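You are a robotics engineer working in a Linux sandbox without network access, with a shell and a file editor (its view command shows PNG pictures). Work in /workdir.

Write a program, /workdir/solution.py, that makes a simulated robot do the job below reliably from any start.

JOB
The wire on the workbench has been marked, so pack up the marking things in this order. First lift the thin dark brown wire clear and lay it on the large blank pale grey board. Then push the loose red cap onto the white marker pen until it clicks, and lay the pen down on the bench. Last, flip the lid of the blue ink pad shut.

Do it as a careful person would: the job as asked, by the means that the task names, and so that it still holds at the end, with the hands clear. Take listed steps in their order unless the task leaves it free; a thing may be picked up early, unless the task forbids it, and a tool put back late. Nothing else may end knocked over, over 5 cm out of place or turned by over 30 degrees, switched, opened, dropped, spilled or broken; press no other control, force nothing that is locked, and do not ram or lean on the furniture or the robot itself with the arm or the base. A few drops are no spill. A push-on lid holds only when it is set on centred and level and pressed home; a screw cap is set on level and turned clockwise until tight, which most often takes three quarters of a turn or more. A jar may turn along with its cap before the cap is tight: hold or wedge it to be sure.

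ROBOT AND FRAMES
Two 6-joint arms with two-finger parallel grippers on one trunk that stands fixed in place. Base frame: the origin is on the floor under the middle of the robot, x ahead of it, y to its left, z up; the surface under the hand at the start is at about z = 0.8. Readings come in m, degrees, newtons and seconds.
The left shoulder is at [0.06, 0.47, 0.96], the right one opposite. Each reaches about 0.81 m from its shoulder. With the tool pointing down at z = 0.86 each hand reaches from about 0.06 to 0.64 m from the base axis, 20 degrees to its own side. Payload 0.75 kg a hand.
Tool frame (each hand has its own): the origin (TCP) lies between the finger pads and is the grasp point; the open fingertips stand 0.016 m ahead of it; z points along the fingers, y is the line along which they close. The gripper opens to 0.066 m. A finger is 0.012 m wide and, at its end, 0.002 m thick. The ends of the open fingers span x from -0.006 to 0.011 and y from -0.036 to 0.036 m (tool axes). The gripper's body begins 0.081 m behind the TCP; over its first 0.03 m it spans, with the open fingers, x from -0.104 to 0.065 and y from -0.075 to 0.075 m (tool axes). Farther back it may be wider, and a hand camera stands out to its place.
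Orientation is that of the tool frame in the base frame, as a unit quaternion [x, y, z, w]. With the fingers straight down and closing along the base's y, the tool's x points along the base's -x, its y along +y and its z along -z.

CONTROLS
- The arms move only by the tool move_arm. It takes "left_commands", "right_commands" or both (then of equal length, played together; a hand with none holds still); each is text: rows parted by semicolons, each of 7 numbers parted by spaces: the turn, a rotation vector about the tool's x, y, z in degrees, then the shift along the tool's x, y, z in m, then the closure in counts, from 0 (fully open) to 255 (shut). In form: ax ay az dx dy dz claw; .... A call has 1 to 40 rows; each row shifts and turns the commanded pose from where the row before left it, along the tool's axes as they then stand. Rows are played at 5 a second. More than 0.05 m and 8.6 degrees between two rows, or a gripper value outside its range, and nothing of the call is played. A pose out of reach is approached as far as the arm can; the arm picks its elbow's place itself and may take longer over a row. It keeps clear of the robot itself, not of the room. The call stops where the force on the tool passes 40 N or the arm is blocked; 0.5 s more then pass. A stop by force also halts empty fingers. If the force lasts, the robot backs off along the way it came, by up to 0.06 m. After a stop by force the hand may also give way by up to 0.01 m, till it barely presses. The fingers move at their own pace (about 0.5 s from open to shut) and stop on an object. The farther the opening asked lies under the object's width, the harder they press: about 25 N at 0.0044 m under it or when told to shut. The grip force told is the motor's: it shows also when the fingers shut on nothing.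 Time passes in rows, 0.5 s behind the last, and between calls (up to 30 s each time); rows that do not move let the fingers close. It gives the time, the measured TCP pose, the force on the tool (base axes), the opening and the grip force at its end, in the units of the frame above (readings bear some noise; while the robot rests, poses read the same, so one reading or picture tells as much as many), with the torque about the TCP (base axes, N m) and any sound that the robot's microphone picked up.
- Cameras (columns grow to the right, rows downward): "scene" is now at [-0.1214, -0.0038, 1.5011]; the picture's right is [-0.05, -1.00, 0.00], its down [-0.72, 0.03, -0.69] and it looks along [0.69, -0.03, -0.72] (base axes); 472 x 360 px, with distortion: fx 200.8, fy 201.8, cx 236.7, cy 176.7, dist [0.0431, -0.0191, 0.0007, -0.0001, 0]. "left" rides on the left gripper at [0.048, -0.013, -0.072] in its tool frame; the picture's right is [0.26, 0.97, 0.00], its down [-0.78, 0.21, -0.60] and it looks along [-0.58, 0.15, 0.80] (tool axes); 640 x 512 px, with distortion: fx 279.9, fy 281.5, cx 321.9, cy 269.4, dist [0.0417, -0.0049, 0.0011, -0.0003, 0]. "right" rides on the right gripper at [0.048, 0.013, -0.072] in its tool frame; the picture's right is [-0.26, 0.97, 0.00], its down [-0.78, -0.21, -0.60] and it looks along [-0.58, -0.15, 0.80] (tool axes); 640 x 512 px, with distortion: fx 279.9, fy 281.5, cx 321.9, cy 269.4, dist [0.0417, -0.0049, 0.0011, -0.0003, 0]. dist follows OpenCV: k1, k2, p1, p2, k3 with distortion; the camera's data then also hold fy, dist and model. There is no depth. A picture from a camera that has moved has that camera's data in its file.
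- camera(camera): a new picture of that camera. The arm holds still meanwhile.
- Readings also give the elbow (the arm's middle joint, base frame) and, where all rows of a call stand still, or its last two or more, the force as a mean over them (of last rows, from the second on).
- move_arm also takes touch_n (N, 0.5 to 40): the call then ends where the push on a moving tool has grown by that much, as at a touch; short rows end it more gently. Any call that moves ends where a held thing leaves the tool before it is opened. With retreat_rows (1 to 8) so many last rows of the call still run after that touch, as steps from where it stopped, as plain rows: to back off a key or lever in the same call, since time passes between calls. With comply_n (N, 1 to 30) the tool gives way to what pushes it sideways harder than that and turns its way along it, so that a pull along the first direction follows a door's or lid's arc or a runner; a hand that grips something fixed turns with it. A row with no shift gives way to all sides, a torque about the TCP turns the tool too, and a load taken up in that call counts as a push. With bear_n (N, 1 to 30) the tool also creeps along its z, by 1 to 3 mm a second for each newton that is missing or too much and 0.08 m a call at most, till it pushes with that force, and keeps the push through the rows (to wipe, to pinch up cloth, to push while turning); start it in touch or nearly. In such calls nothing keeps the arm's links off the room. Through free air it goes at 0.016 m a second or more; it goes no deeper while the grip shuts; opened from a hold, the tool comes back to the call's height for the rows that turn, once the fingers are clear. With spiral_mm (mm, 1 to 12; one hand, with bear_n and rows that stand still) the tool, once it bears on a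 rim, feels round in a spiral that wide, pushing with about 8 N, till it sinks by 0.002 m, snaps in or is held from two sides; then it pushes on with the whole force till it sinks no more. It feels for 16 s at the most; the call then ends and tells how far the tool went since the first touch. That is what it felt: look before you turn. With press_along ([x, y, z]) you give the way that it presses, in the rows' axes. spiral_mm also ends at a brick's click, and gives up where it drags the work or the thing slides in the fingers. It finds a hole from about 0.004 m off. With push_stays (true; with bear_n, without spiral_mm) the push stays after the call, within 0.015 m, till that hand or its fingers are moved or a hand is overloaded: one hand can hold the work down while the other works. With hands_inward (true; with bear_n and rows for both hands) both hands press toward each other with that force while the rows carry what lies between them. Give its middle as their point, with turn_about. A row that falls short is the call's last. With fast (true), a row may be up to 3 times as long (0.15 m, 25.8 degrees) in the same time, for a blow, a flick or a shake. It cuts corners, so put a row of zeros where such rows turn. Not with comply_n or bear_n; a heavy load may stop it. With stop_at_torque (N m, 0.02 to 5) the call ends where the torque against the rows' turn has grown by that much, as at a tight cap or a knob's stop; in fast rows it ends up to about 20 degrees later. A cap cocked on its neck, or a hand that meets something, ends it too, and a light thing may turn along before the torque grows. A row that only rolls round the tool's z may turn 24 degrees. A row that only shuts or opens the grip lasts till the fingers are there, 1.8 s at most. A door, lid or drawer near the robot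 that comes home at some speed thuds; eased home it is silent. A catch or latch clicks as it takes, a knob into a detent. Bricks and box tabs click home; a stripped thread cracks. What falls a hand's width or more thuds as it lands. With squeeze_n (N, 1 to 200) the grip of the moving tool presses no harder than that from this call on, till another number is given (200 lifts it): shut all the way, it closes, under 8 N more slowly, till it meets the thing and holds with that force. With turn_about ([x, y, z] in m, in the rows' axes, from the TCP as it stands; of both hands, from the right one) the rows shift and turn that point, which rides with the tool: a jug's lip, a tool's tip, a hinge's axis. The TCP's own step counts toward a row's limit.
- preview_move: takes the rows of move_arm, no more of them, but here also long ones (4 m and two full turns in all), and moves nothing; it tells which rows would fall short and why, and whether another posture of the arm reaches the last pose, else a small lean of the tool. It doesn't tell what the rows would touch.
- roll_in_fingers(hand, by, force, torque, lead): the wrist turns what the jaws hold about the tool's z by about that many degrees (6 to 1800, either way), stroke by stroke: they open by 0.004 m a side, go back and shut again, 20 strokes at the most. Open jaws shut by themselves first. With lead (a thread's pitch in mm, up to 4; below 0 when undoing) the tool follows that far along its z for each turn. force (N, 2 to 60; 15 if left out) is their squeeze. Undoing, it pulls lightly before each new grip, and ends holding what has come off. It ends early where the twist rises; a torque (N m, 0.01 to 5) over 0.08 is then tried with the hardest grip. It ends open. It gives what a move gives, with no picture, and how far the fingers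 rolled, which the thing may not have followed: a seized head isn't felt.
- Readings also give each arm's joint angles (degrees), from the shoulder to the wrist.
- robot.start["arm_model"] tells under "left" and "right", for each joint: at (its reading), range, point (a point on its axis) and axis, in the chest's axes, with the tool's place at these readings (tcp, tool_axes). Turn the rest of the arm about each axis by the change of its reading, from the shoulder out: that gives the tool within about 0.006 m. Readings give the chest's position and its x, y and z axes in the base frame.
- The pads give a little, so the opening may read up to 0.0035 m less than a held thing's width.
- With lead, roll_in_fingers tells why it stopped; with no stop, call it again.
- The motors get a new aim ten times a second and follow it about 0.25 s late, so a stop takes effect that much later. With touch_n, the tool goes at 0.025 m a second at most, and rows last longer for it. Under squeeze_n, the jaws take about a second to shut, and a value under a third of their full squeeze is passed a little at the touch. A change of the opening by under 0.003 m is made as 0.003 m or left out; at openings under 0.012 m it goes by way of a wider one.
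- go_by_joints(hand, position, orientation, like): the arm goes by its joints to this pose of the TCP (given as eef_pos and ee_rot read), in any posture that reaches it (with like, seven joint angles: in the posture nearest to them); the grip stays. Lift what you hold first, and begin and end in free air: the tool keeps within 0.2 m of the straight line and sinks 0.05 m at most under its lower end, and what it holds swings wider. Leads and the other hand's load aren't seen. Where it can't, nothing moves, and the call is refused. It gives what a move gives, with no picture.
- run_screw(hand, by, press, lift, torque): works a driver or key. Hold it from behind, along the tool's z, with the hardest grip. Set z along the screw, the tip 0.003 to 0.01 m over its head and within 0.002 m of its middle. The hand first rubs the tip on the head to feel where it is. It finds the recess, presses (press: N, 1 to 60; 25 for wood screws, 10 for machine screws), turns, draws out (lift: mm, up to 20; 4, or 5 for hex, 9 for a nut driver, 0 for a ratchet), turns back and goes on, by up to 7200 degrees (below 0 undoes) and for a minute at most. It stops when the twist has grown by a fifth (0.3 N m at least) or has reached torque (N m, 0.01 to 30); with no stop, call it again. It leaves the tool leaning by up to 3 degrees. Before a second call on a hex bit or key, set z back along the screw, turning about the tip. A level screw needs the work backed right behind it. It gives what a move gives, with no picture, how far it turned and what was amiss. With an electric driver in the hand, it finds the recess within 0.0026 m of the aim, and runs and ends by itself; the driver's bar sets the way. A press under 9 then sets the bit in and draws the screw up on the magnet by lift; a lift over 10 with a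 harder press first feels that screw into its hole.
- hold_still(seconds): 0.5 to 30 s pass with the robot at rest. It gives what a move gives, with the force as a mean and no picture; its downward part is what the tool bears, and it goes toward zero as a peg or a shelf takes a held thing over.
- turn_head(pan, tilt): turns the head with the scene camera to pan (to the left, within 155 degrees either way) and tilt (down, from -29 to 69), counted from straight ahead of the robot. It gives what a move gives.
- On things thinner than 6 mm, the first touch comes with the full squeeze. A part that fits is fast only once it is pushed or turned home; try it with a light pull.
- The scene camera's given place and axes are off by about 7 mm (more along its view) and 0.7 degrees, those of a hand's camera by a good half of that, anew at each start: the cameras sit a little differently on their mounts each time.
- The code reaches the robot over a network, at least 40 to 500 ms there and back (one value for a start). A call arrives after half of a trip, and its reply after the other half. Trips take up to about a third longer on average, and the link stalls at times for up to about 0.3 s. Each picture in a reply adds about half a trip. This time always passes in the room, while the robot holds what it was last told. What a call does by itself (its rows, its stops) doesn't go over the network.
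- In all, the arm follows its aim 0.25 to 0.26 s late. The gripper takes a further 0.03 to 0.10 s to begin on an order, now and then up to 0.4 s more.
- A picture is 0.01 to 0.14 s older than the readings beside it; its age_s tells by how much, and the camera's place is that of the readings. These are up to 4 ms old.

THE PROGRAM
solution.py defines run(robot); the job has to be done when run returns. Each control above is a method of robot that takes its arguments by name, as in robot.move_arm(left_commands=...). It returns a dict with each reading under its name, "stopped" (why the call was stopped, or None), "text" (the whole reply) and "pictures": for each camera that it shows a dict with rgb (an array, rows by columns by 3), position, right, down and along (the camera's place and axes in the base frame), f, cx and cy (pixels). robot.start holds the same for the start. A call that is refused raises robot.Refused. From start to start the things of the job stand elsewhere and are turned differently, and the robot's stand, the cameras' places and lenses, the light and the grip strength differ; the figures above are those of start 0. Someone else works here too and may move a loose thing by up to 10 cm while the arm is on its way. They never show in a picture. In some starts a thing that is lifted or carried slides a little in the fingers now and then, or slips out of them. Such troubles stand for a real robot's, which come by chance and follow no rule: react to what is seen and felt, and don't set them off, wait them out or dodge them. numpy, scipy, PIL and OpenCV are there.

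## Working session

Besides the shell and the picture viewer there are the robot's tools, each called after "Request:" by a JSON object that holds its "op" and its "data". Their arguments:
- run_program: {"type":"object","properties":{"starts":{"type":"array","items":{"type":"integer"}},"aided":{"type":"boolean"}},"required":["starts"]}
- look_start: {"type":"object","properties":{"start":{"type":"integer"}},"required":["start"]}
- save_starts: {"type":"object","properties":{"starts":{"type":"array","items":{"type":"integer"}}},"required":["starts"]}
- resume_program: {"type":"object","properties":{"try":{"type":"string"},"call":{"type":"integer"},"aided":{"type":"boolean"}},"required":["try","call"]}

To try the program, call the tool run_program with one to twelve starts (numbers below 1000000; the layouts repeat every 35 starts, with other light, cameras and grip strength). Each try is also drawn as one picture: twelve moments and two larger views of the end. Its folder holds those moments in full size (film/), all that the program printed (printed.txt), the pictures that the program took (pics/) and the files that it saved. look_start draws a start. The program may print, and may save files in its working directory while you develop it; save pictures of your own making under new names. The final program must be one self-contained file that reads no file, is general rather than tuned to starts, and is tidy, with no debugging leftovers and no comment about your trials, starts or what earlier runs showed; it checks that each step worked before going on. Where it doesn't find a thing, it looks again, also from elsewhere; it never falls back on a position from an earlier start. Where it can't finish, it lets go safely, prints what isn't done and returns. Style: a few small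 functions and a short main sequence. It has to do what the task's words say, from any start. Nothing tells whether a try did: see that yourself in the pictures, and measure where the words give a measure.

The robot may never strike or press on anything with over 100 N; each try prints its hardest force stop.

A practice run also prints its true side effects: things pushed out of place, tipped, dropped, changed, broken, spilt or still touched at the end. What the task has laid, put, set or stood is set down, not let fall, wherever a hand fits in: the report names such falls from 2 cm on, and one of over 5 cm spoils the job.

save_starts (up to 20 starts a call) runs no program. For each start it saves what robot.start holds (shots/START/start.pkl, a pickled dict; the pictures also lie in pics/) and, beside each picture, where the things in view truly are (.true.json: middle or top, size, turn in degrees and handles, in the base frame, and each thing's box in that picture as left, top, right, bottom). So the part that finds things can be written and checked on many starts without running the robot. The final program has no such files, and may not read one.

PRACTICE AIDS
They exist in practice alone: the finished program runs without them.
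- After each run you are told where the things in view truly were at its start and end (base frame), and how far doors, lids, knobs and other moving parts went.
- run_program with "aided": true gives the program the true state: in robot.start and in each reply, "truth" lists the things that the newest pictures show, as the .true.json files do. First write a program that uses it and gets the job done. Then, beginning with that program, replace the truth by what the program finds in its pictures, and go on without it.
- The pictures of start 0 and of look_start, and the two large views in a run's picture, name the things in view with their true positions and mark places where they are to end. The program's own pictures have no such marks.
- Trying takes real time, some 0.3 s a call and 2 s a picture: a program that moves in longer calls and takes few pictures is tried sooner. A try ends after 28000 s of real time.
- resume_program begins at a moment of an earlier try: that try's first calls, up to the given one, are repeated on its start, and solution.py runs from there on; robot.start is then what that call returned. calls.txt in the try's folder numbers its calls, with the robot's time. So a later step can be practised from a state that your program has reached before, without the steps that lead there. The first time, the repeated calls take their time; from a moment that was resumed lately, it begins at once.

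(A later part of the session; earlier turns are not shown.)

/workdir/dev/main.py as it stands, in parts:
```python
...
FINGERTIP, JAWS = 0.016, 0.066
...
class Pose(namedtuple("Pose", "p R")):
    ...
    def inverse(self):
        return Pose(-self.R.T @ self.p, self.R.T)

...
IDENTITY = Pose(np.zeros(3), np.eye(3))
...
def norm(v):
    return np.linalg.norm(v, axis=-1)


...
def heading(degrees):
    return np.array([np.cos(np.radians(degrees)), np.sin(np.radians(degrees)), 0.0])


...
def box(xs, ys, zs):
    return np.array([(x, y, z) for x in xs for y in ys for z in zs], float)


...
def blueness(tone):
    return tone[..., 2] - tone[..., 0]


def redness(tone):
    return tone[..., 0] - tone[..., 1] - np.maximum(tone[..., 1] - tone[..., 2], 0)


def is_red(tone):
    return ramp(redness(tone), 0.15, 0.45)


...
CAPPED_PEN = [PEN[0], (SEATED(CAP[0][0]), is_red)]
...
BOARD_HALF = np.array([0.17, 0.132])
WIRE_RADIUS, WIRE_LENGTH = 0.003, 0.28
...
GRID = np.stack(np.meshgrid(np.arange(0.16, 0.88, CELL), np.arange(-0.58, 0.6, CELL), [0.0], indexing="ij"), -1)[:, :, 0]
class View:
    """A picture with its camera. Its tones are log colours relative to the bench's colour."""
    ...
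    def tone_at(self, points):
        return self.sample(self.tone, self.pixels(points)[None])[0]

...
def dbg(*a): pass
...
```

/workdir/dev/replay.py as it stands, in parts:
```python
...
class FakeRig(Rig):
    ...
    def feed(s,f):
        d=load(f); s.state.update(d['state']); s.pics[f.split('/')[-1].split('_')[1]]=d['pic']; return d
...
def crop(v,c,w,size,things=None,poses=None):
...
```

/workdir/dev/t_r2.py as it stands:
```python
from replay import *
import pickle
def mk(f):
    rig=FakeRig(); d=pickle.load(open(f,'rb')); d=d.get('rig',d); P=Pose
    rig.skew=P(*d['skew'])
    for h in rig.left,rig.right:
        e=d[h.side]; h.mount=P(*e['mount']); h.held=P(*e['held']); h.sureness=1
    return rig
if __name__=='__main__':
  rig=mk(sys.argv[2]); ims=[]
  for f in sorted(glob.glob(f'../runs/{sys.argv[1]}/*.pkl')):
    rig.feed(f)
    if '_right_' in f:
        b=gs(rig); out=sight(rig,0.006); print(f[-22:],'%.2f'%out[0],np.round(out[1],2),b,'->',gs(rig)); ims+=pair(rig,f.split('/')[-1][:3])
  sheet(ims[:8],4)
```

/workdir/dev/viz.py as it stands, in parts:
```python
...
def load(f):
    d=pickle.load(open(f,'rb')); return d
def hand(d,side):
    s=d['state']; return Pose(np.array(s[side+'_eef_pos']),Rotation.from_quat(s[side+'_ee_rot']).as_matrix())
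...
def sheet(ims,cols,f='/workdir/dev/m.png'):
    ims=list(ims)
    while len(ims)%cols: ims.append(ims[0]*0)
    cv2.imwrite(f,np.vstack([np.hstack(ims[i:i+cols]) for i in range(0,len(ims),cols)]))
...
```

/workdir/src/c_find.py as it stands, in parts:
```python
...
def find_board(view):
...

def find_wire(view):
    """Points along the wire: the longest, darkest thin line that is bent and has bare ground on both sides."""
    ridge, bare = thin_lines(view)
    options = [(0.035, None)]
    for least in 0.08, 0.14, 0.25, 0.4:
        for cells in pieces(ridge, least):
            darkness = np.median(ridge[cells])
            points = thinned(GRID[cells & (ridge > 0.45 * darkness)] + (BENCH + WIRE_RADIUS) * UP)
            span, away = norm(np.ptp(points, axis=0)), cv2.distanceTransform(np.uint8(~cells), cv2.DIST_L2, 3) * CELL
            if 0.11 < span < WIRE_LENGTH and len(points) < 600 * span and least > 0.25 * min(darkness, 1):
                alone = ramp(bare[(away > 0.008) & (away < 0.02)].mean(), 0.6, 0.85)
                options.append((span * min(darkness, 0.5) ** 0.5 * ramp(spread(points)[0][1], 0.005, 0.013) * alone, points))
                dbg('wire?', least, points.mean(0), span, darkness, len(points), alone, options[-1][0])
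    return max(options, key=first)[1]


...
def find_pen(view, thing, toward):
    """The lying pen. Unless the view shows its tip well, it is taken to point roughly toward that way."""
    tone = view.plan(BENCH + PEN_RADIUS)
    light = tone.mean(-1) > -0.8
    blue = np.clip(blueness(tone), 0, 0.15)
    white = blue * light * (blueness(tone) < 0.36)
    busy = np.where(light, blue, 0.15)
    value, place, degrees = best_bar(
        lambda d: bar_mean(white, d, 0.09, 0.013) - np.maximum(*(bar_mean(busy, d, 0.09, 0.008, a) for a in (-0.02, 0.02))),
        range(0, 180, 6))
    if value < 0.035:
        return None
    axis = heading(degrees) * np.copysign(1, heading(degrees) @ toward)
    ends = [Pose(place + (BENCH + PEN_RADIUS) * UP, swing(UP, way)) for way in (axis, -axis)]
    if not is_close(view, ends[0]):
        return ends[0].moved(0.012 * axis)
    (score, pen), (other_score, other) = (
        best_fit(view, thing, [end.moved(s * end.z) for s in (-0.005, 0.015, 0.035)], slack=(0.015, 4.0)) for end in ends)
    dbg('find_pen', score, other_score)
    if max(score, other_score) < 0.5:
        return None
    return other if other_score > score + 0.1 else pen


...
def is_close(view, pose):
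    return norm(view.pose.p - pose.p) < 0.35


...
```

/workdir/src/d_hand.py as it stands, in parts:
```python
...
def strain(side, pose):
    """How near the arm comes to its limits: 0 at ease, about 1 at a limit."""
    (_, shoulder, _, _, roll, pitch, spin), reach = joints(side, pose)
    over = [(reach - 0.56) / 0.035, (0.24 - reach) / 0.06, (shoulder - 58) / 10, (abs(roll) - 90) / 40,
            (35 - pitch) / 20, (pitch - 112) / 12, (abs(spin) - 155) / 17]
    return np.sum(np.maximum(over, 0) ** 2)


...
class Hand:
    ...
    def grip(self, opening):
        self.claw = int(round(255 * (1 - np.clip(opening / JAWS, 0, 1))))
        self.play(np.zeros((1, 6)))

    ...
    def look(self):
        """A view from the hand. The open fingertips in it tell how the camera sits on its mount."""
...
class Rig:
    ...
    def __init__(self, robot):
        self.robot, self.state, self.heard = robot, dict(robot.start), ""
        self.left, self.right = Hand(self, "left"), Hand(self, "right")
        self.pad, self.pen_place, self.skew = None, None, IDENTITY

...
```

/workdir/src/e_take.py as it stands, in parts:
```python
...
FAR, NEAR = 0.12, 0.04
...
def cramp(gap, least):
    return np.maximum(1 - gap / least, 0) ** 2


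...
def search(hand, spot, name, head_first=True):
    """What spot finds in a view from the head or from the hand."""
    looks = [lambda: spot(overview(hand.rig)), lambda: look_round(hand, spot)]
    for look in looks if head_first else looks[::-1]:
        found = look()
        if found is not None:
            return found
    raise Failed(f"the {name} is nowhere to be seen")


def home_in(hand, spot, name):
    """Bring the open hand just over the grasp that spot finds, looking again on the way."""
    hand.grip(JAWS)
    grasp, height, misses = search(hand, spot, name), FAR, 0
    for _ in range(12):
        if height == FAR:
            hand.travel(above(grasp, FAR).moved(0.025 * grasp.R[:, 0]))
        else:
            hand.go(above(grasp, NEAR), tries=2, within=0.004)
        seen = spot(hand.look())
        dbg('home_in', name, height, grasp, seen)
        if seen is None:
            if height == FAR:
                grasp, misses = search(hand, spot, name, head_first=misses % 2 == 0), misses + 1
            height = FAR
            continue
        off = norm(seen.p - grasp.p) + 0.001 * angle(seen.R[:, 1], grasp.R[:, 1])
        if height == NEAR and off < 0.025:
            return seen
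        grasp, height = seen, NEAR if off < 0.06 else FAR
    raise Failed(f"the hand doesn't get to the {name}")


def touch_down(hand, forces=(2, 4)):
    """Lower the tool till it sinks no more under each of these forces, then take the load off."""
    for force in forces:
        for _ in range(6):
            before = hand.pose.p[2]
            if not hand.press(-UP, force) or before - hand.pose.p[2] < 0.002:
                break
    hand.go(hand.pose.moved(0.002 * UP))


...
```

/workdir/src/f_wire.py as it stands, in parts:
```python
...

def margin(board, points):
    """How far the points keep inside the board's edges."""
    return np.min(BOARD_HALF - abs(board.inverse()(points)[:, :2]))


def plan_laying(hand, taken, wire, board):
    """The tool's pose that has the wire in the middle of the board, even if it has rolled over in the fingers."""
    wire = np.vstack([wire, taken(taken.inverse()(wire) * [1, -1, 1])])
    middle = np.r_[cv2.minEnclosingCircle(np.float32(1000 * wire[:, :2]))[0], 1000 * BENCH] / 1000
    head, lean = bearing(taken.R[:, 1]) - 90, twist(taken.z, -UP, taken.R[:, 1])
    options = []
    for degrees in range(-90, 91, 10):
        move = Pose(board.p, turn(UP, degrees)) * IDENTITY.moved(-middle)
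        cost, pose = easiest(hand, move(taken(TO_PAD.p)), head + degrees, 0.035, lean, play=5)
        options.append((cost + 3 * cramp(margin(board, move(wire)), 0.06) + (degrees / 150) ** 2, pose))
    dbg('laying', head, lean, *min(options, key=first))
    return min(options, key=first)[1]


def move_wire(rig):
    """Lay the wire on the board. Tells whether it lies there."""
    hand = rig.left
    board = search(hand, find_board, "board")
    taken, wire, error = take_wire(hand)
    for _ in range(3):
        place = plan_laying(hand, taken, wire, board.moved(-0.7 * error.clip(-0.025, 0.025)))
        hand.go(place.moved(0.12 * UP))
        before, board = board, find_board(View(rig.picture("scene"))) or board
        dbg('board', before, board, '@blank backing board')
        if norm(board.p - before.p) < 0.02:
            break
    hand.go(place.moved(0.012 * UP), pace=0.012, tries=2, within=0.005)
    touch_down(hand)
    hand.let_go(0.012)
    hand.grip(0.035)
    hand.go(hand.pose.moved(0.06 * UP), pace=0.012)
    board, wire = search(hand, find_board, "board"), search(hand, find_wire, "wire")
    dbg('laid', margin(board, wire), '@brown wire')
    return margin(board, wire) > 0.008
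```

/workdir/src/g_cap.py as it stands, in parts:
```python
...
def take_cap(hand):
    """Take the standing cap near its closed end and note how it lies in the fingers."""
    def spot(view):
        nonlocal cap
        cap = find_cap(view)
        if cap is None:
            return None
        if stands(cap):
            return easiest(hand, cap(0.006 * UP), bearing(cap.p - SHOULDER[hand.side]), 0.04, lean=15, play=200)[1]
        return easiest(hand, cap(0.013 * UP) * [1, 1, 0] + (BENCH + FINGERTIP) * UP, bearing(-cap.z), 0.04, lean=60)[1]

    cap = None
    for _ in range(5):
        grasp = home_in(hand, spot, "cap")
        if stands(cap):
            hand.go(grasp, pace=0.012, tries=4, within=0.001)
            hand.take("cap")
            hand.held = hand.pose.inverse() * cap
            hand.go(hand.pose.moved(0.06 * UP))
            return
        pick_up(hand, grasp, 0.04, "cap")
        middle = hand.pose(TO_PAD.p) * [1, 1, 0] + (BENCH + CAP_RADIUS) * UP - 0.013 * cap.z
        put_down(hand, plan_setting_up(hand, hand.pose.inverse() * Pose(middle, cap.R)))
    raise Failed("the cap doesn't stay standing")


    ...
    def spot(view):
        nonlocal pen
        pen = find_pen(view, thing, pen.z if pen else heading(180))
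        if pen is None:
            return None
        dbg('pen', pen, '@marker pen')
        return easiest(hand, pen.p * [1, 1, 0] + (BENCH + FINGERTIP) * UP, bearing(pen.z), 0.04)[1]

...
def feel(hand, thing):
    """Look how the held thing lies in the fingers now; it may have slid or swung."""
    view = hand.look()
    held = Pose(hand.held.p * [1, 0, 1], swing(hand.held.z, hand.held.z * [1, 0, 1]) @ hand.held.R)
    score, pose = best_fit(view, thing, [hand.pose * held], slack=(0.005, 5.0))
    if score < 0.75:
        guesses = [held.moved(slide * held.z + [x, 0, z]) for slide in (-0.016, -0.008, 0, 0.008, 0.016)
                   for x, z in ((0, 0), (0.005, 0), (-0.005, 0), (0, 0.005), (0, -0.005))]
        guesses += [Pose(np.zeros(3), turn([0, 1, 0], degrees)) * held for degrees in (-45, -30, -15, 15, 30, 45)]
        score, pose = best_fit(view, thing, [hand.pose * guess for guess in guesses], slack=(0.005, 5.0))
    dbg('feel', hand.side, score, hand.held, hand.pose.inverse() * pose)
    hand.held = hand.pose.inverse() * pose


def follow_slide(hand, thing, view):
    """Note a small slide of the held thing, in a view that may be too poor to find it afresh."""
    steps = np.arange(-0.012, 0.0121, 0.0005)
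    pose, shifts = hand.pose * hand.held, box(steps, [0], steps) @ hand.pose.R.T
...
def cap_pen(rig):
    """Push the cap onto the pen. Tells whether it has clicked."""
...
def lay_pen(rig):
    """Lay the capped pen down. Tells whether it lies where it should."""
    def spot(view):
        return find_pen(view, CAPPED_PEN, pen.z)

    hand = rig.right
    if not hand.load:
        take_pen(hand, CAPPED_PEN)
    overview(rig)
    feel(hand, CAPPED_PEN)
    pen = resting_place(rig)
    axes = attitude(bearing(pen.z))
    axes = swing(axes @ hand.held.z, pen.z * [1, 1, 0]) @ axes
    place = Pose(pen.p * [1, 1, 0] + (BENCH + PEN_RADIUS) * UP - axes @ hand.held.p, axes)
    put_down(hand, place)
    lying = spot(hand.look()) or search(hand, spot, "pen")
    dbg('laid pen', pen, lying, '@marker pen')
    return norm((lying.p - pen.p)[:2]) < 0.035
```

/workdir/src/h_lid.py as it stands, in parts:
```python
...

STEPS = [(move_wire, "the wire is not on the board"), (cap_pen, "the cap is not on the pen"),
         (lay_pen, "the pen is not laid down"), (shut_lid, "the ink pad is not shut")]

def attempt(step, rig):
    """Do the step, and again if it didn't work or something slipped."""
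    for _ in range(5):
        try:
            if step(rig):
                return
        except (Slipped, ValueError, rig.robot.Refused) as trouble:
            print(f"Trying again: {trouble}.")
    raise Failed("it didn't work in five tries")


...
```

```bash
cd /workdir; python3 - <<'E'
def sub(p,*pairs):
    s=open(p).read()
    for a,b in pairs:
        assert s.count(a)==1,(p,a,s.count(a))
        s=s.replace(a,b)
    open(p,'w').write(s)
sub('src/e_take.py',('''    hand.grip(JAWS)
    grasp, height, misses = search(hand, spot, name), FAR, 0
''','''    def in_reach(view):
        found = spot(view)
        return found if found is not None and strain(hand.side, found) < 8 else None

    hand.grip(JAWS)
    grasp, height, misses = search(hand, in_reach, name), FAR, 0
'''),("        seen = spot(hand.look())\n","        seen = in_reach(hand.look())\n"),
("search(hand, spot, name, head_first=misses","search(hand, in_reach, name, head_first=misses"),
('is nowhere to be seen")','is not to be seen within reach")'))
sub('src/c_find.py',("    white = blue * light * (blueness(tone) < 0.36)\n","    white = blue * light * (blueness(tone) < 0.36) * (abs(GRID[..., 1]) < 0.5)\n"),
('''def find_wire(view):
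    """Points along the wire: the longest, darkest thin line that is bent and has bare ground on both sides."""''',
'''def margin(board, points):
    """How far each point keeps inside the board's edges."""
    return np.min(BOARD_HALF - abs(board.inverse()(points)[:, :2]), axis=1)


def find_wire(view, board=None):
    """Points along the longest, darkest thin line that is bent, has bare ground beside it and touches the given board."""'''),
('''            if 0.11 < span < WIRE_LENGTH and len(points) < 600 * span and least > 0.25 * min(darkness, 1):
''','''            thin = 0.11 < span < WIRE_LENGTH and len(points) < 600 * span and least > 0.25 * min(darkness, 1)
            if thin and (board is None or margin(board, points).max() > 0.03):
'''))
sub('src/f_wire.py',('''def margin(board, points):
    """How far the points keep inside the board's edges."""
    return np.min(BOARD_HALF - abs(board.inverse()(points)[:, :2]))


''',''),("cramp(margin(board, move(wire)), 0.06)","cramp(margin(board, move(wire)).min(), 0.06)"),
('''    board, wire = search(hand, find_board, "board"), search(hand, find_wire, "wire")
    dbg('laid', margin(board, wire), '@brown wire')
    return margin(board, wire) > 0.008
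''','''    return search(hand, wire_margin, "wire") > 0.008
'''),
('''def move_wire(rig):''','''def wire_margin(view):
    """How far the wire keeps inside the board's edges, if the view shows both."""
    board = find_board(view)
    wire = find_wire(view, board) if board else None
    dbg('laid', None if wire is None else margin(board, wire).min(), '@brown wire')
    return None if wire is None else margin(board, wire).min()


def move_wire(rig):'''))
sub('src/g_cap.py',('''    lying = spot(hand.look()) or search(hand, spot, "pen")
    dbg('laid pen', pen, lying, '@marker pen')
    return norm((lying.p - pen.p)[:2]) < 0.035
''','''    view = hand.look()
    lying = spot(view)
    if lying and is_close(view, lying):
        rig.capped = is_red(view.tone_at(lying(box([0], [0], [0.042, 0.05, 0.066])))).max() > 0.5
    else:
        lying = search(hand, spot, "pen")
    dbg('laid pen', pen, lying, rig.capped, '@marker pen')
    return rig.capped and norm((lying.p - pen.p)[:2]) < 0.035


def pack_pen(rig):
    """Cap the pen and lay it down. Tells whether both are done."""
    rig.capped = rig.capped or cap_pen(rig)
    return rig.capped and lay_pen(rig)
'''),('Tells whether it lies where it should."""','Tells whether it lies where it should, with the cap still on."""'))
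sub('src/d_hand.py',("self.pad, self.pen_place, self.skew = None, None, IDENTITY","self.pad, self.pen_place, self.skew, self.capped = None, None, IDENTITY, False"))
sub('src/h_lid.py',('''STEPS = [(move_wire, "the wire is not on the board"), (cap_pen, "the cap is not on the pen"),
         (lay_pen, "the pen is not laid down"), (shut_lid, "the ink pad is not shut")]''','''STEPS = [(move_wire, "laying the wire on the board"), (pack_pen, "capping the pen and laying it down"),
         (shut_lid, "shutting the ink pad")]'''),("for _ in range(5):","for _ in range(6):"),("in five tries","in six tries"))
E
python3 dev/build.py; cd dev; cat > t_end.py <<'E'
from t_r2 import *
for r in sorted(glob.glob('../runs/02[125]_*')):
    fs=sorted(glob.glob(r+'/*.pkl')); out=[]
    k=[i for i,f in enumerate(fs) if 'move_wire' in f][-1]
    out.append(wire_margin(View(load(fs[k+1])['pic'])))
    for f in [f for f in fs if 'right_lay_pen' in f]:
        rig=mk(f); rig.feed(f); v=rig.right.look(); p=find_pen(v,CAPPED_PEN,heading(180))
        out.append(p and (is_close(v,p),redness(v.tone_at(p(box([0],[0],[.042,.05,.066])))).round(2)))
    print(r[8:],out)
E
python3 t_end.py
```

```text
021_start45 [np.float64(0.036330075862555516)]
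021_start51 [np.float64(0.062242109154163144)]
021_start76 [np.float64(0.0622780499104095)]
021_start77 [np.float64(0.032445027846639496)]
022_start105 [np.float64(0.0344054483419266), (np.True_, array([1.21, 1.23, 1.24], dtype=float32))]
022_start106 [np.float64(0.04949358936294804), (np.True_, array([1.23, 1.25, 1.25], dtype=float32))]
022_start108 [np.float64(0.056288695101357214), (np.True_, array([0., 0., 0.], dtype=float32))]
022_start110 [np.float64(0.059160014172203096), (np.True_, array([1.21, 1.2 , 1.22], dtype=float32))]
022_start113 [np.float64(0.05806828771037384), (np.True_, array([1.14, 1.16, 1.17], dtype=float32))]
022_start114 [np.float64(0.038589698564758246), (np.True_, array([1.21, 1.24, 1.26], dtype=float32))]
022_start116 [np.float64(0.036083869760774934), (np.True_, array([1.22, 1.3 , 1.33], dtype=float32))]
022_start117 [np.float64(0.04623968580541077), (np.True_, array([0.85, 1.22, 1.26], dtype=float32))]Traceback (most recent call last):
  File "/workdir/dev/t_end.py", line 4, in <module>
    k=[i for i,f in enumerate(fs) if 'move_wire' in f][-1]
      ~~~~~~~~~~~~~~~~~~~~~~~~~~~~~~~~~~~~~~~~~~~~~~~~^^^^
IndexError: list index out of range
```

```bash
cd /workdir/dev; cat > t_end2.py <<'E'
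from t_r2 import *
ims=[]
for r in sys.argv[1:]:
  for f in sorted(glob.glob('../runs/'+r+'/*right_lay_pen.pkl')):
    M.dbg=lambda *a: print(*a)
    rig=mk(f); rig.feed(f); v=rig.right.look(); p=find_pen(v,CAPPED_PEN,heading(180)); print(p.p,p.z)
    ims.append(crop(v,np.array([320,256.]),640,640,[CAPPED_PEN],[p])[64:-64])
sheet(ims,2)
E
python3 t_end2.py 022_start108 022_start110; grep -A1 -B2 'laid pen' ../runs/022_start108/log.txt | cut -c1-200
```

```text
find_pen 0.9086956551541453 1.1000000014901161
[ 0.3541 -0.1868  0.8066] [0.9981 0.0601 0.0166]
find_pen 1.1527559084920433 1.070000001490116
[ 0.3757 -0.1909  0.8065] [-0.9984  0.0521  0.02  ]
#115 PIC 28 right attempt/lay_pen/look
    * find_pen 0.9087 1.1000
    * laid pen [p[ 0.3278 -0.186   0.8064] z[-0.997 -0.081 -0.018]] [p[ 0.3541 -0.1868  0.8066] z[0.998 0.06  0.017]] {}
#116 t152.9 shut_lid/home_in/grip  R [ 0.3248 -0.1885  0.8927] F[ 1.  0. -7.] o0.0658 g0 
```

View /workdir/dev/m.png

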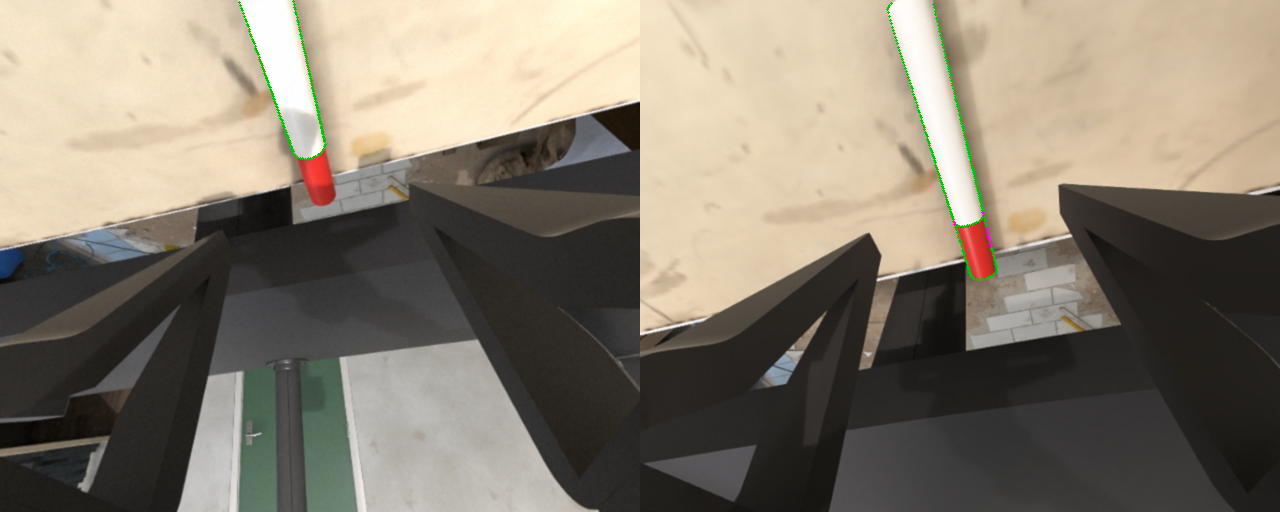

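```bash
cd /workdir; ls; ls dev src; wc -l src/*.py; cat src/a_core.py src/b_vision.py
```

```text
dev
old
pics
runs
shots
solution.py
src
start0
dev:
__pycache__
build.py
data.py
exp.py
extra.txt
fallback_017.py
faults.txt
faulty.py
final.py
fing.py
full.py
lib.py
m.png
m2.png
main.py
mkstate.py
mont.py
pnp0.py
replay.py
spy.py
st51.pkl
summ.py
t_allsight.py
t_back.py
t_col.py
t_cp.py
t_dims.py
t_end.py
t_end2.py
t_felt.py
t_find.py
t_fing2.py
t_fing3.py
t_hp.py
t_jit.py
t_lying.py
t_near.py
t_pad.py
t_pad2.py
t_padmask.py
t_pen2.py
t_pert.py
t_r2.py
t_s2.py
t_seq.py
t_sight.py
t_stuck.py
t_touch.py
t_w2.py
t_w3.py
t_whole.py
t_wire.py
viz.py

src:
a_core.py
b_vision.py
c_find.py
d_hand.py
e_take.py
f_wire.py
g_cap.py
h_lid.py
  105 src/a_core.py
  241 src/b_vision.py
  226 src/c_find.py
  173 src/d_hand.py
  132 src/e_take.py
   82 src/f_wire.py
  303 src/g_cap.py
   93 src/h_lid.py
 1355 total
"""Pack up the marking things: wire onto the board, cap onto the pen, ink pad shut."""
from collections import namedtuple
from contextlib import suppress

import cv2
import numpy as np
from scipy import ndimage
from scipy.optimize import least_squares
from scipy.spatial.transform import Rotation

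UP = np.array([0.0, 0.0, 1.0])
BENCH = 0.8
SHOULDER = {"left": np.array([0.06, 0.47, 0.96]), "right": np.array([0.06, -0.47, 0.96])}
UPPER_ARM, FOREARM, WRIST = 0.306, 0.3, 0.2
FINGERTIP, JAWS = 0.016, 0.066


class Failed(Exception):
    """A step can't be finished."""


class Slipped(Exception):
    """A held thing has left the fingers."""

    def __init__(self, name):
        super().__init__(f"the {name} is not in the fingers")


# ---------------------------------------------------------------- geometry

class Pose(namedtuple("Pose", "p R")):
    """A place p and the axes R (as columns) of a tool or a thing."""

    def __call__(self, points):
        return np.asarray(points) @ self.R.T + self.p

    def __mul__(self, other):
        return Pose(self(other.p), self.R @ other.R)

    def inverse(self):
        return Pose(-self.R.T @ self.p, self.R.T)

    def moved(self, shift):
        return Pose(self.p + shift, self.R)

    @property
    def z(self):
        return self.R[:, 2]


IDENTITY = Pose(np.zeros(3), np.eye(3))


def first(option):
    return option[0]


def norm(v):
    return np.linalg.norm(v, axis=-1)


def unit(v):
    return np.asarray(v, float) / np.expand_dims(norm(v) + 1e-12, -1)


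def heading(degrees):
    return np.array([np.cos(np.radians(degrees)), np.sin(np.radians(degrees)), 0.0])


def bearing(v):
    return np.degrees(np.arctan2(v[1], v[0]))


def angle(a, b):
    return np.degrees(np.arccos(np.clip(unit(a) @ unit(b), -1, 1)))


def twist(a, b, axis):
    """The angle from a to b round the axis."""
    return np.degrees(np.arctan2(np.cross(a, b) @ axis, a @ b - (a @ axis) * (b @ axis)))


def turn(axis, degrees):
    return Rotation.from_rotvec(unit(axis) * np.radians(degrees)).as_matrix()


def swing(a, b):
    """The least rotation that takes direction a to direction b."""
    return turn(np.cross(a, b) + [1e-9, 0, 0], angle(a, b))


def attitude(head, lean=0.0):
    """Tool axes: fingers down, camera looking toward head, fingers leaning that way by lean."""
    ahead = heading(head)
    across = np.cross(UP, ahead)
    return turn(across, -lean) @ np.column_stack([-ahead, across, -UP])


def box(xs, ys, zs):
    return np.array([(x, y, z) for x in xs for y in ys for z in zs], float)


def lathe(*profile):
    """Corner points of a convex turned part, from (place along z, radius) pairs."""
    return np.array([r * heading(a) + z * UP for z, r in profile for a in range(0, 360, 9)])


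# ---------------------------------------------------------------- pictures

def ramp(x, low, high):
    return np.clip((x - low) / (high - low), 0, 1)


def blueness(tone):
    return tone[..., 2] - tone[..., 0]


def redness(tone):
    return tone[..., 0] - tone[..., 1] - np.maximum(tone[..., 1] - tone[..., 2], 0)


def is_red(tone):
    return ramp(redness(tone), 0.15, 0.45)


def is_pink(tone):
    return ramp(redness(tone), 0.08, 0.25)


def is_white(tone):
    return ramp(blueness(tone), 0.02, 0.12) * ramp(tone.mean(-1), -1.4, -0.9)


def is_pale(tone):
    return ramp(blueness(tone), -0.35, -0.15) * ramp(tone.mean(-1), -1.5, -1.1)


def is_dark(tone):
    return ramp(-tone.max(-1), 0.45, 0.8)


def is_black(tone):
    return ramp(-tone.max(-1), 0.9, 1.4)


def is_blue(tone):
    least = np.interp(tone[..., 2], [-1.4, -0.7, -0.2, 0.0], [0.32, 0.17, 0.17, 0.35])
    return ramp(tone[..., 2] - tone[..., :2].max(-1) - least, -0.06, 0.06) * (tone[..., 0] < -0.3)


def is_felt(tone):
    return is_blue(tone) * ramp(-tone[..., 2], 0.35, 0.5) * ramp(tone[..., 0] - tone[..., 1], -0.22, -0.14)


# A thing is a list of convex parts, each with a test of its colour.
PEN_RADIUS, PEN_SHOULDER, PEN_NIB = 0.00905, 0.0338, 0.061
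PEN = [(lathe((-0.061, 0.008), (-0.06, PEN_RADIUS), (PEN_SHOULDER, PEN_RADIUS)), is_white),
       (lathe((PEN_SHOULDER, 0.00585), (0.0494, 0.00585), (0.0533, 0.0032)), is_white),
       (lathe((0.0533, 0.00195), (0.059, 0.00195), (0.06, 0.0017), (0.0607, 0.001)), is_pink)]
HELD_PEN = [(part, is_pale if colour is is_white else colour) for part, colour in PEN]
CAP_RADIUS, CAP_HALF = 0.009, 0.02
CAP = [(lathe((-CAP_HALF, CAP_RADIUS), (CAP_HALF - 0.001, CAP_RADIUS), (CAP_HALF, 0.008)), is_red),
       (lathe((-CAP_HALF, 0.0064)), is_black)]
SEATED = Pose((PEN_SHOULDER + CAP_HALF) * UP, np.eye(3))
CAPPED_PEN = [PEN[0], (SEATED(CAP[0][0]), is_red)]
TIPS = [(np.vstack([box([-0.0025, 0.008], [side * 0.033, side * 0.035], [FINGERTIP]),
                    box([-0.004, 0.012], [side * 0.033, side * 0.0475], [-0.008])]), is_dark) for side in (-1, 1)]
BOARD_HALF = np.array([0.17, 0.132])
WIRE_RADIUS, WIRE_LENGTH = 0.003, 0.28
HINGE, LID_WIDTH, LID_OPEN, PAD_TOP = np.array([0.0, 0.036, 0.008]), 0.074, 110, 0.016
LID = box([-0.056, 0.056], [-LID_WIDTH, 0.001], [0, PAD_TOP - HINGE[2]])


def lid_pose(degrees):
    return Pose(HINGE, turn([-1, 0, 0], degrees))


def ink_pad(degrees):
    return [(box([-0.055, 0.055], [-0.036, 0.036], [0, 0.012]), is_blue), (lid_pose(degrees)(LID), is_blue)]


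CELL = 0.002
GRID = np.stack(np.meshgrid(np.arange(0.16, 0.88, CELL), np.arange(-0.58, 0.6, CELL), [0.0], indexing="ij"), -1)[:, :, 0]


class View:
    """A picture with its camera. Its tones are log colours relative to the bench's colour."""

    def __init__(self, picture):
        axes = np.column_stack([picture["right"], picture["down"], picture["along"]])
        self.pose = Pose(np.array(picture["position"]), Rotation.from_matrix(axes).as_matrix())
        self.lens = np.array([[picture["f"], 0, picture["cx"]],
                              [0, picture.get("fy", picture["f"]), picture["cy"]], [0, 0, 1]])
        self.dist = np.array(picture.get("dist", np.zeros(5)), float)
        self.rgb = cv2.GaussianBlur(picture["rgb"].astype(np.float32), (0, 0), 0.6)
        self.bench = self.bench_colour()
        self.tone = self.tones(self.rgb)
        self.gripper = self.tone.max(-1) < -1.1
        self.hidden = np.zeros(self.rgb.shape[:2], np.uint8)

    def bench_colour(self):
        height, width = self.rgb.shape[:2]
        pixels = box(range(0, width, 8), range(0, height, 8), [0])[:, :2]
        spots = self.at_height(pixels, BENCH)
        on_bench = (abs(spots[:, 0] - 0.56) < 0.3) & (abs(spots[:, 1]) < 0.45)
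        colours = self.sample(self.rgb, pixels[None])[0][on_bench | (on_bench.sum() < 50)]
        colours = colours[colours.sum(1) >= 0.7 * np.percentile(colours.sum(1), 95)]
        warmth = (colours[:, 0] + 8) / (colours[:, 2] + 8)
        return np.median(colours[warmth >= np.percentile(warmth, 90) - 0.1], axis=0)

    def tones(self, rgb):
        return np.log((rgb + 8) / (self.bench + 8))

    def pixels(self, points):
        local = self.pose.inverse()(points)
        flat = local[..., :2] / np.maximum(local[..., 2:], 1e-4)
        r2 = np.minimum(norm(flat)[..., None] ** 2, 3.0)
        k1, k2, p1, p2, k3 = self.dist
        flat = flat * (1 + r2 * (k1 + r2 * (k2 + r2 * k3)) + 2 * (flat @ [[p2], [p1]]).clip(-0.1, 0.1)) + r2 * [p2, p1]
        return (flat * self.lens.diagonal()[:2] + self.lens[:2, 2]).clip(-2e4, 2e4)

    def rays(self, pixels):
        flat = cv2.undistortPoints(np.reshape(pixels, (-1, 1, 2)).astype(float), self.lens, self.dist)
        return (np.c_[flat[:, 0], np.ones(len(flat))] @ self.pose.R.T).reshape(np.shape(pixels)[:-1] + (3,))

    def at_height(self, pixels, z):
        rays = self.rays(pixels)
        return self.pose.p + rays * (z - self.pose.p[2]) / np.minimum(rays[..., 2:], -0.01)

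    def shows(self, pixels):
        return self.sample(1 - self.hidden, pixels) > 0

    @staticmethod
    def sample(image, pixels):
        return cv2.remap(image, pixels.astype(np.float32), None, cv2.INTER_LINEAR)

    def tone_at(self, points):
        return self.sample(self.tone, self.pixels(points)[None])[0]

    def plan(self, z):
        """The tones as seen from straight above, on the GRID at height z."""
        return self.tones(self.sample(self.rgb, self.pixels(GRID + z * UP)))

    def silhouette(self, thing, pose):
        mask = np.zeros(self.rgb.shape[:2], np.uint8)
        for part, _ in thing:
            hull = cv2.convexHull(np.int32(8 * self.pixels(pose(part))))
            cv2.fillConvexPoly(mask, hull, 1, shift=3)
        return mask


def outline(view, part, pose):
    """Points on the part's outline in the view, with their outward directions in the picture."""
    corners = pose(part)
    hull = cv2.convexHull(np.float32(view.pixels(corners)), returnPoints=False)[:, 0]
    ring = view.pixels(corners[hull])
    sides = np.roll(ring, -1, 0) - ring
    lengths = norm(sides) + 1e-9
    run = np.r_[0, np.cumsum(lengths)]
    at = np.linspace(0, run[-1], int(np.clip(run[-1] / 2.5, 30, 300)), endpoint=False)
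    side = np.searchsorted(run, at, side="right") - 1
    share = ((at - run[side]) / lengths[side])[:, None]
    points = corners[hull][side] * (1 - share) + corners[np.roll(hull, -1)][side] * share
    return points, unit(sides[side][:, ::-1] * [1, -1])


def edge_likeness(view, inside, outside, colour):
    """How well the colours on the two sides of an edge suit a part of that colour."""
    shared = 0.7 if colour in (is_white, is_pale) else 0.95
    return colour(view.tones(inside)) * (1 - shared * colour(view.tones(outside)))


def find_edges(view, pixels, outward, colour, reach):
    """For each outline pixel: how far outward the thing's edge shows, and how clearly."""
    steps = np.arange(-reach - 2, reach + 2.1, 0.5)
    lines = pixels[:, None] + steps[:, None] * outward[:, None]
    along = outward[:, None, ::-1] * [1, -1]
    rgb = sum(view.sample(view.rgb, lines + k * along) for k in (-1, 0, 1)) / 3
    jump = rgb[:, 6:-2] - rgb[:, 2:-6]
    jump = norm(jump - 0.6 * jump.mean(-1, keepdims=True))
    peak = jump >= ndimage.maximum_filter1d(jump, 5, axis=1)
    clear = peak * np.tanh(jump / 15) * edge_likeness(view, rgb[:, :-8], rgb[:, 8:], colour)
    best = np.argmax(clear * np.exp(-(steps[4:-4] / reach) ** 2), axis=1).clip(1, jump.shape[1] - 2)
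    rows = np.arange(len(best))
    before, top, after = (jump[rows, best + k] for k in (-1, 0, 1))
    fine = (0.25 * (after - before) / np.maximum(2 * top - before - after, 1e-3)).clip(-0.25, 0.25)
    return steps[4:-4][best] + fine, clear[rows, best]


def outlines(view, thing, pose):
    """For each part: its colour, and the points of its outline that other parts don't cover, with their directions."""
    layers = [(norm(pose(part.mean(0)) - view.pose.p), colour, view.silhouette([(part, colour)], pose))
              for part, colour in thing]
    for (part, colour), (distance, _, _) in zip(thing, layers):
        points, outward = outline(view, part, pose)
        beside = (view.pixels(points) + 2 * outward)[None]
        covers = [view.sample(mask, beside)[0] for far, shade, mask in layers if far < distance or shade is colour]
        free = ~np.any(covers, axis=0)
        if free.any():
            yield colour, points[free], outward[free]


def evidence(view, thing, pose, shifts, reach):
    """For each shift of the thing: how much of its parts' outlines then lies within reach pixels of a fitting edge."""
    total = np.zeros(len(shifts))
    for colour, points, outward in outlines(view, thing, pose):
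        some = np.linspace(0, len(points) - 1, 24).astype(int)
        sides = [view.pixels(points[some] + shifts[:, None]) + k * outward[some] for k in (-reach, reach)]
        inside, outside = (view.sample(view.rgb, side) for side in sides)
        clear = np.tanh(norm(outside - inside) / 40) * edge_likeness(view, inside, outside, colour)
        total += (clear * view.shows(sides[0]) * view.shows(sides[1])).mean(1)
    return total


def edge_equations(view, thing, pose, reach):
    """Rows of: an outline point, its pixel shift per metre moved, the edge's offset there and its clarity."""
    found = [np.zeros((0, 8))]
    for colour, points, outward in outlines(view, thing, pose):
        pixels = view.pixels(points)
        slopes = [((view.pixels(points + 1e-5 * d) - pixels) * outward).sum(1) / 1e-5 for d in np.eye(3)]
        rows = np.column_stack([points, *slopes, *find_edges(view, pixels, outward, colour, reach)])
        found.append(rows[view.shows(np.array([pixels - 3 * outward, pixels + 3 * outward])).all(0)])
    return np.vstack(found)


def fit(seen, frame, slack, reaches=(10, 8, 6, 4, 3, 3, 2, 2)):
    """The motion that lays a thing's outline on the edges in a view, and the share of the outline found.

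    seen lists the view, the thing and its pose. A second such entry is moved the opposite way.
    slack is the doubt, in m and degrees, along and round the axes of the frame.
    """
    weight = np.r_[np.ones(3) / slack[0], np.ones(3) / np.radians(slack[1])] ** 2
    total, motion = np.zeros(6), IDENTITY
    for reach in reaches:
        found = [edge_equations(view, thing, move * pose, reach) * [1, 1, 1, sign, sign, sign, 1, 1]
                 for (view, thing, pose), move, sign in zip(seen, (motion, motion.inverse()), (1, -1))]
        rows = np.vstack(found)
        points, slopes, offsets, clarity = frame.inverse()(rows[:, :3]), rows[:, 3:6] @ frame.R, rows[:, 6], rows[:, 7]
        slopes, step = np.c_[slopes, np.cross(points, slopes)], np.zeros(6)
        for scale in np.geomspace(reach, max(0.15 * reach, 1.0), 6):
            trust = 0.3 * clarity / (1 + ((offsets - slopes @ step) / scale) ** 2) ** 2
            step = np.linalg.solve(slopes.T * trust @ slopes + np.diag(weight),
                                   slopes.T * trust @ offsets - weight * total)
        total += step
        motion = frame * Pose(total[:3], Rotation.from_rotvec(total[3:]).as_matrix()) * frame.inverse()
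    return motion, [np.sum((abs(rows[:, 6]) < 1) & (rows[:, 7] > 0.15)) / max(len(rows), 20) for rows in found]
```

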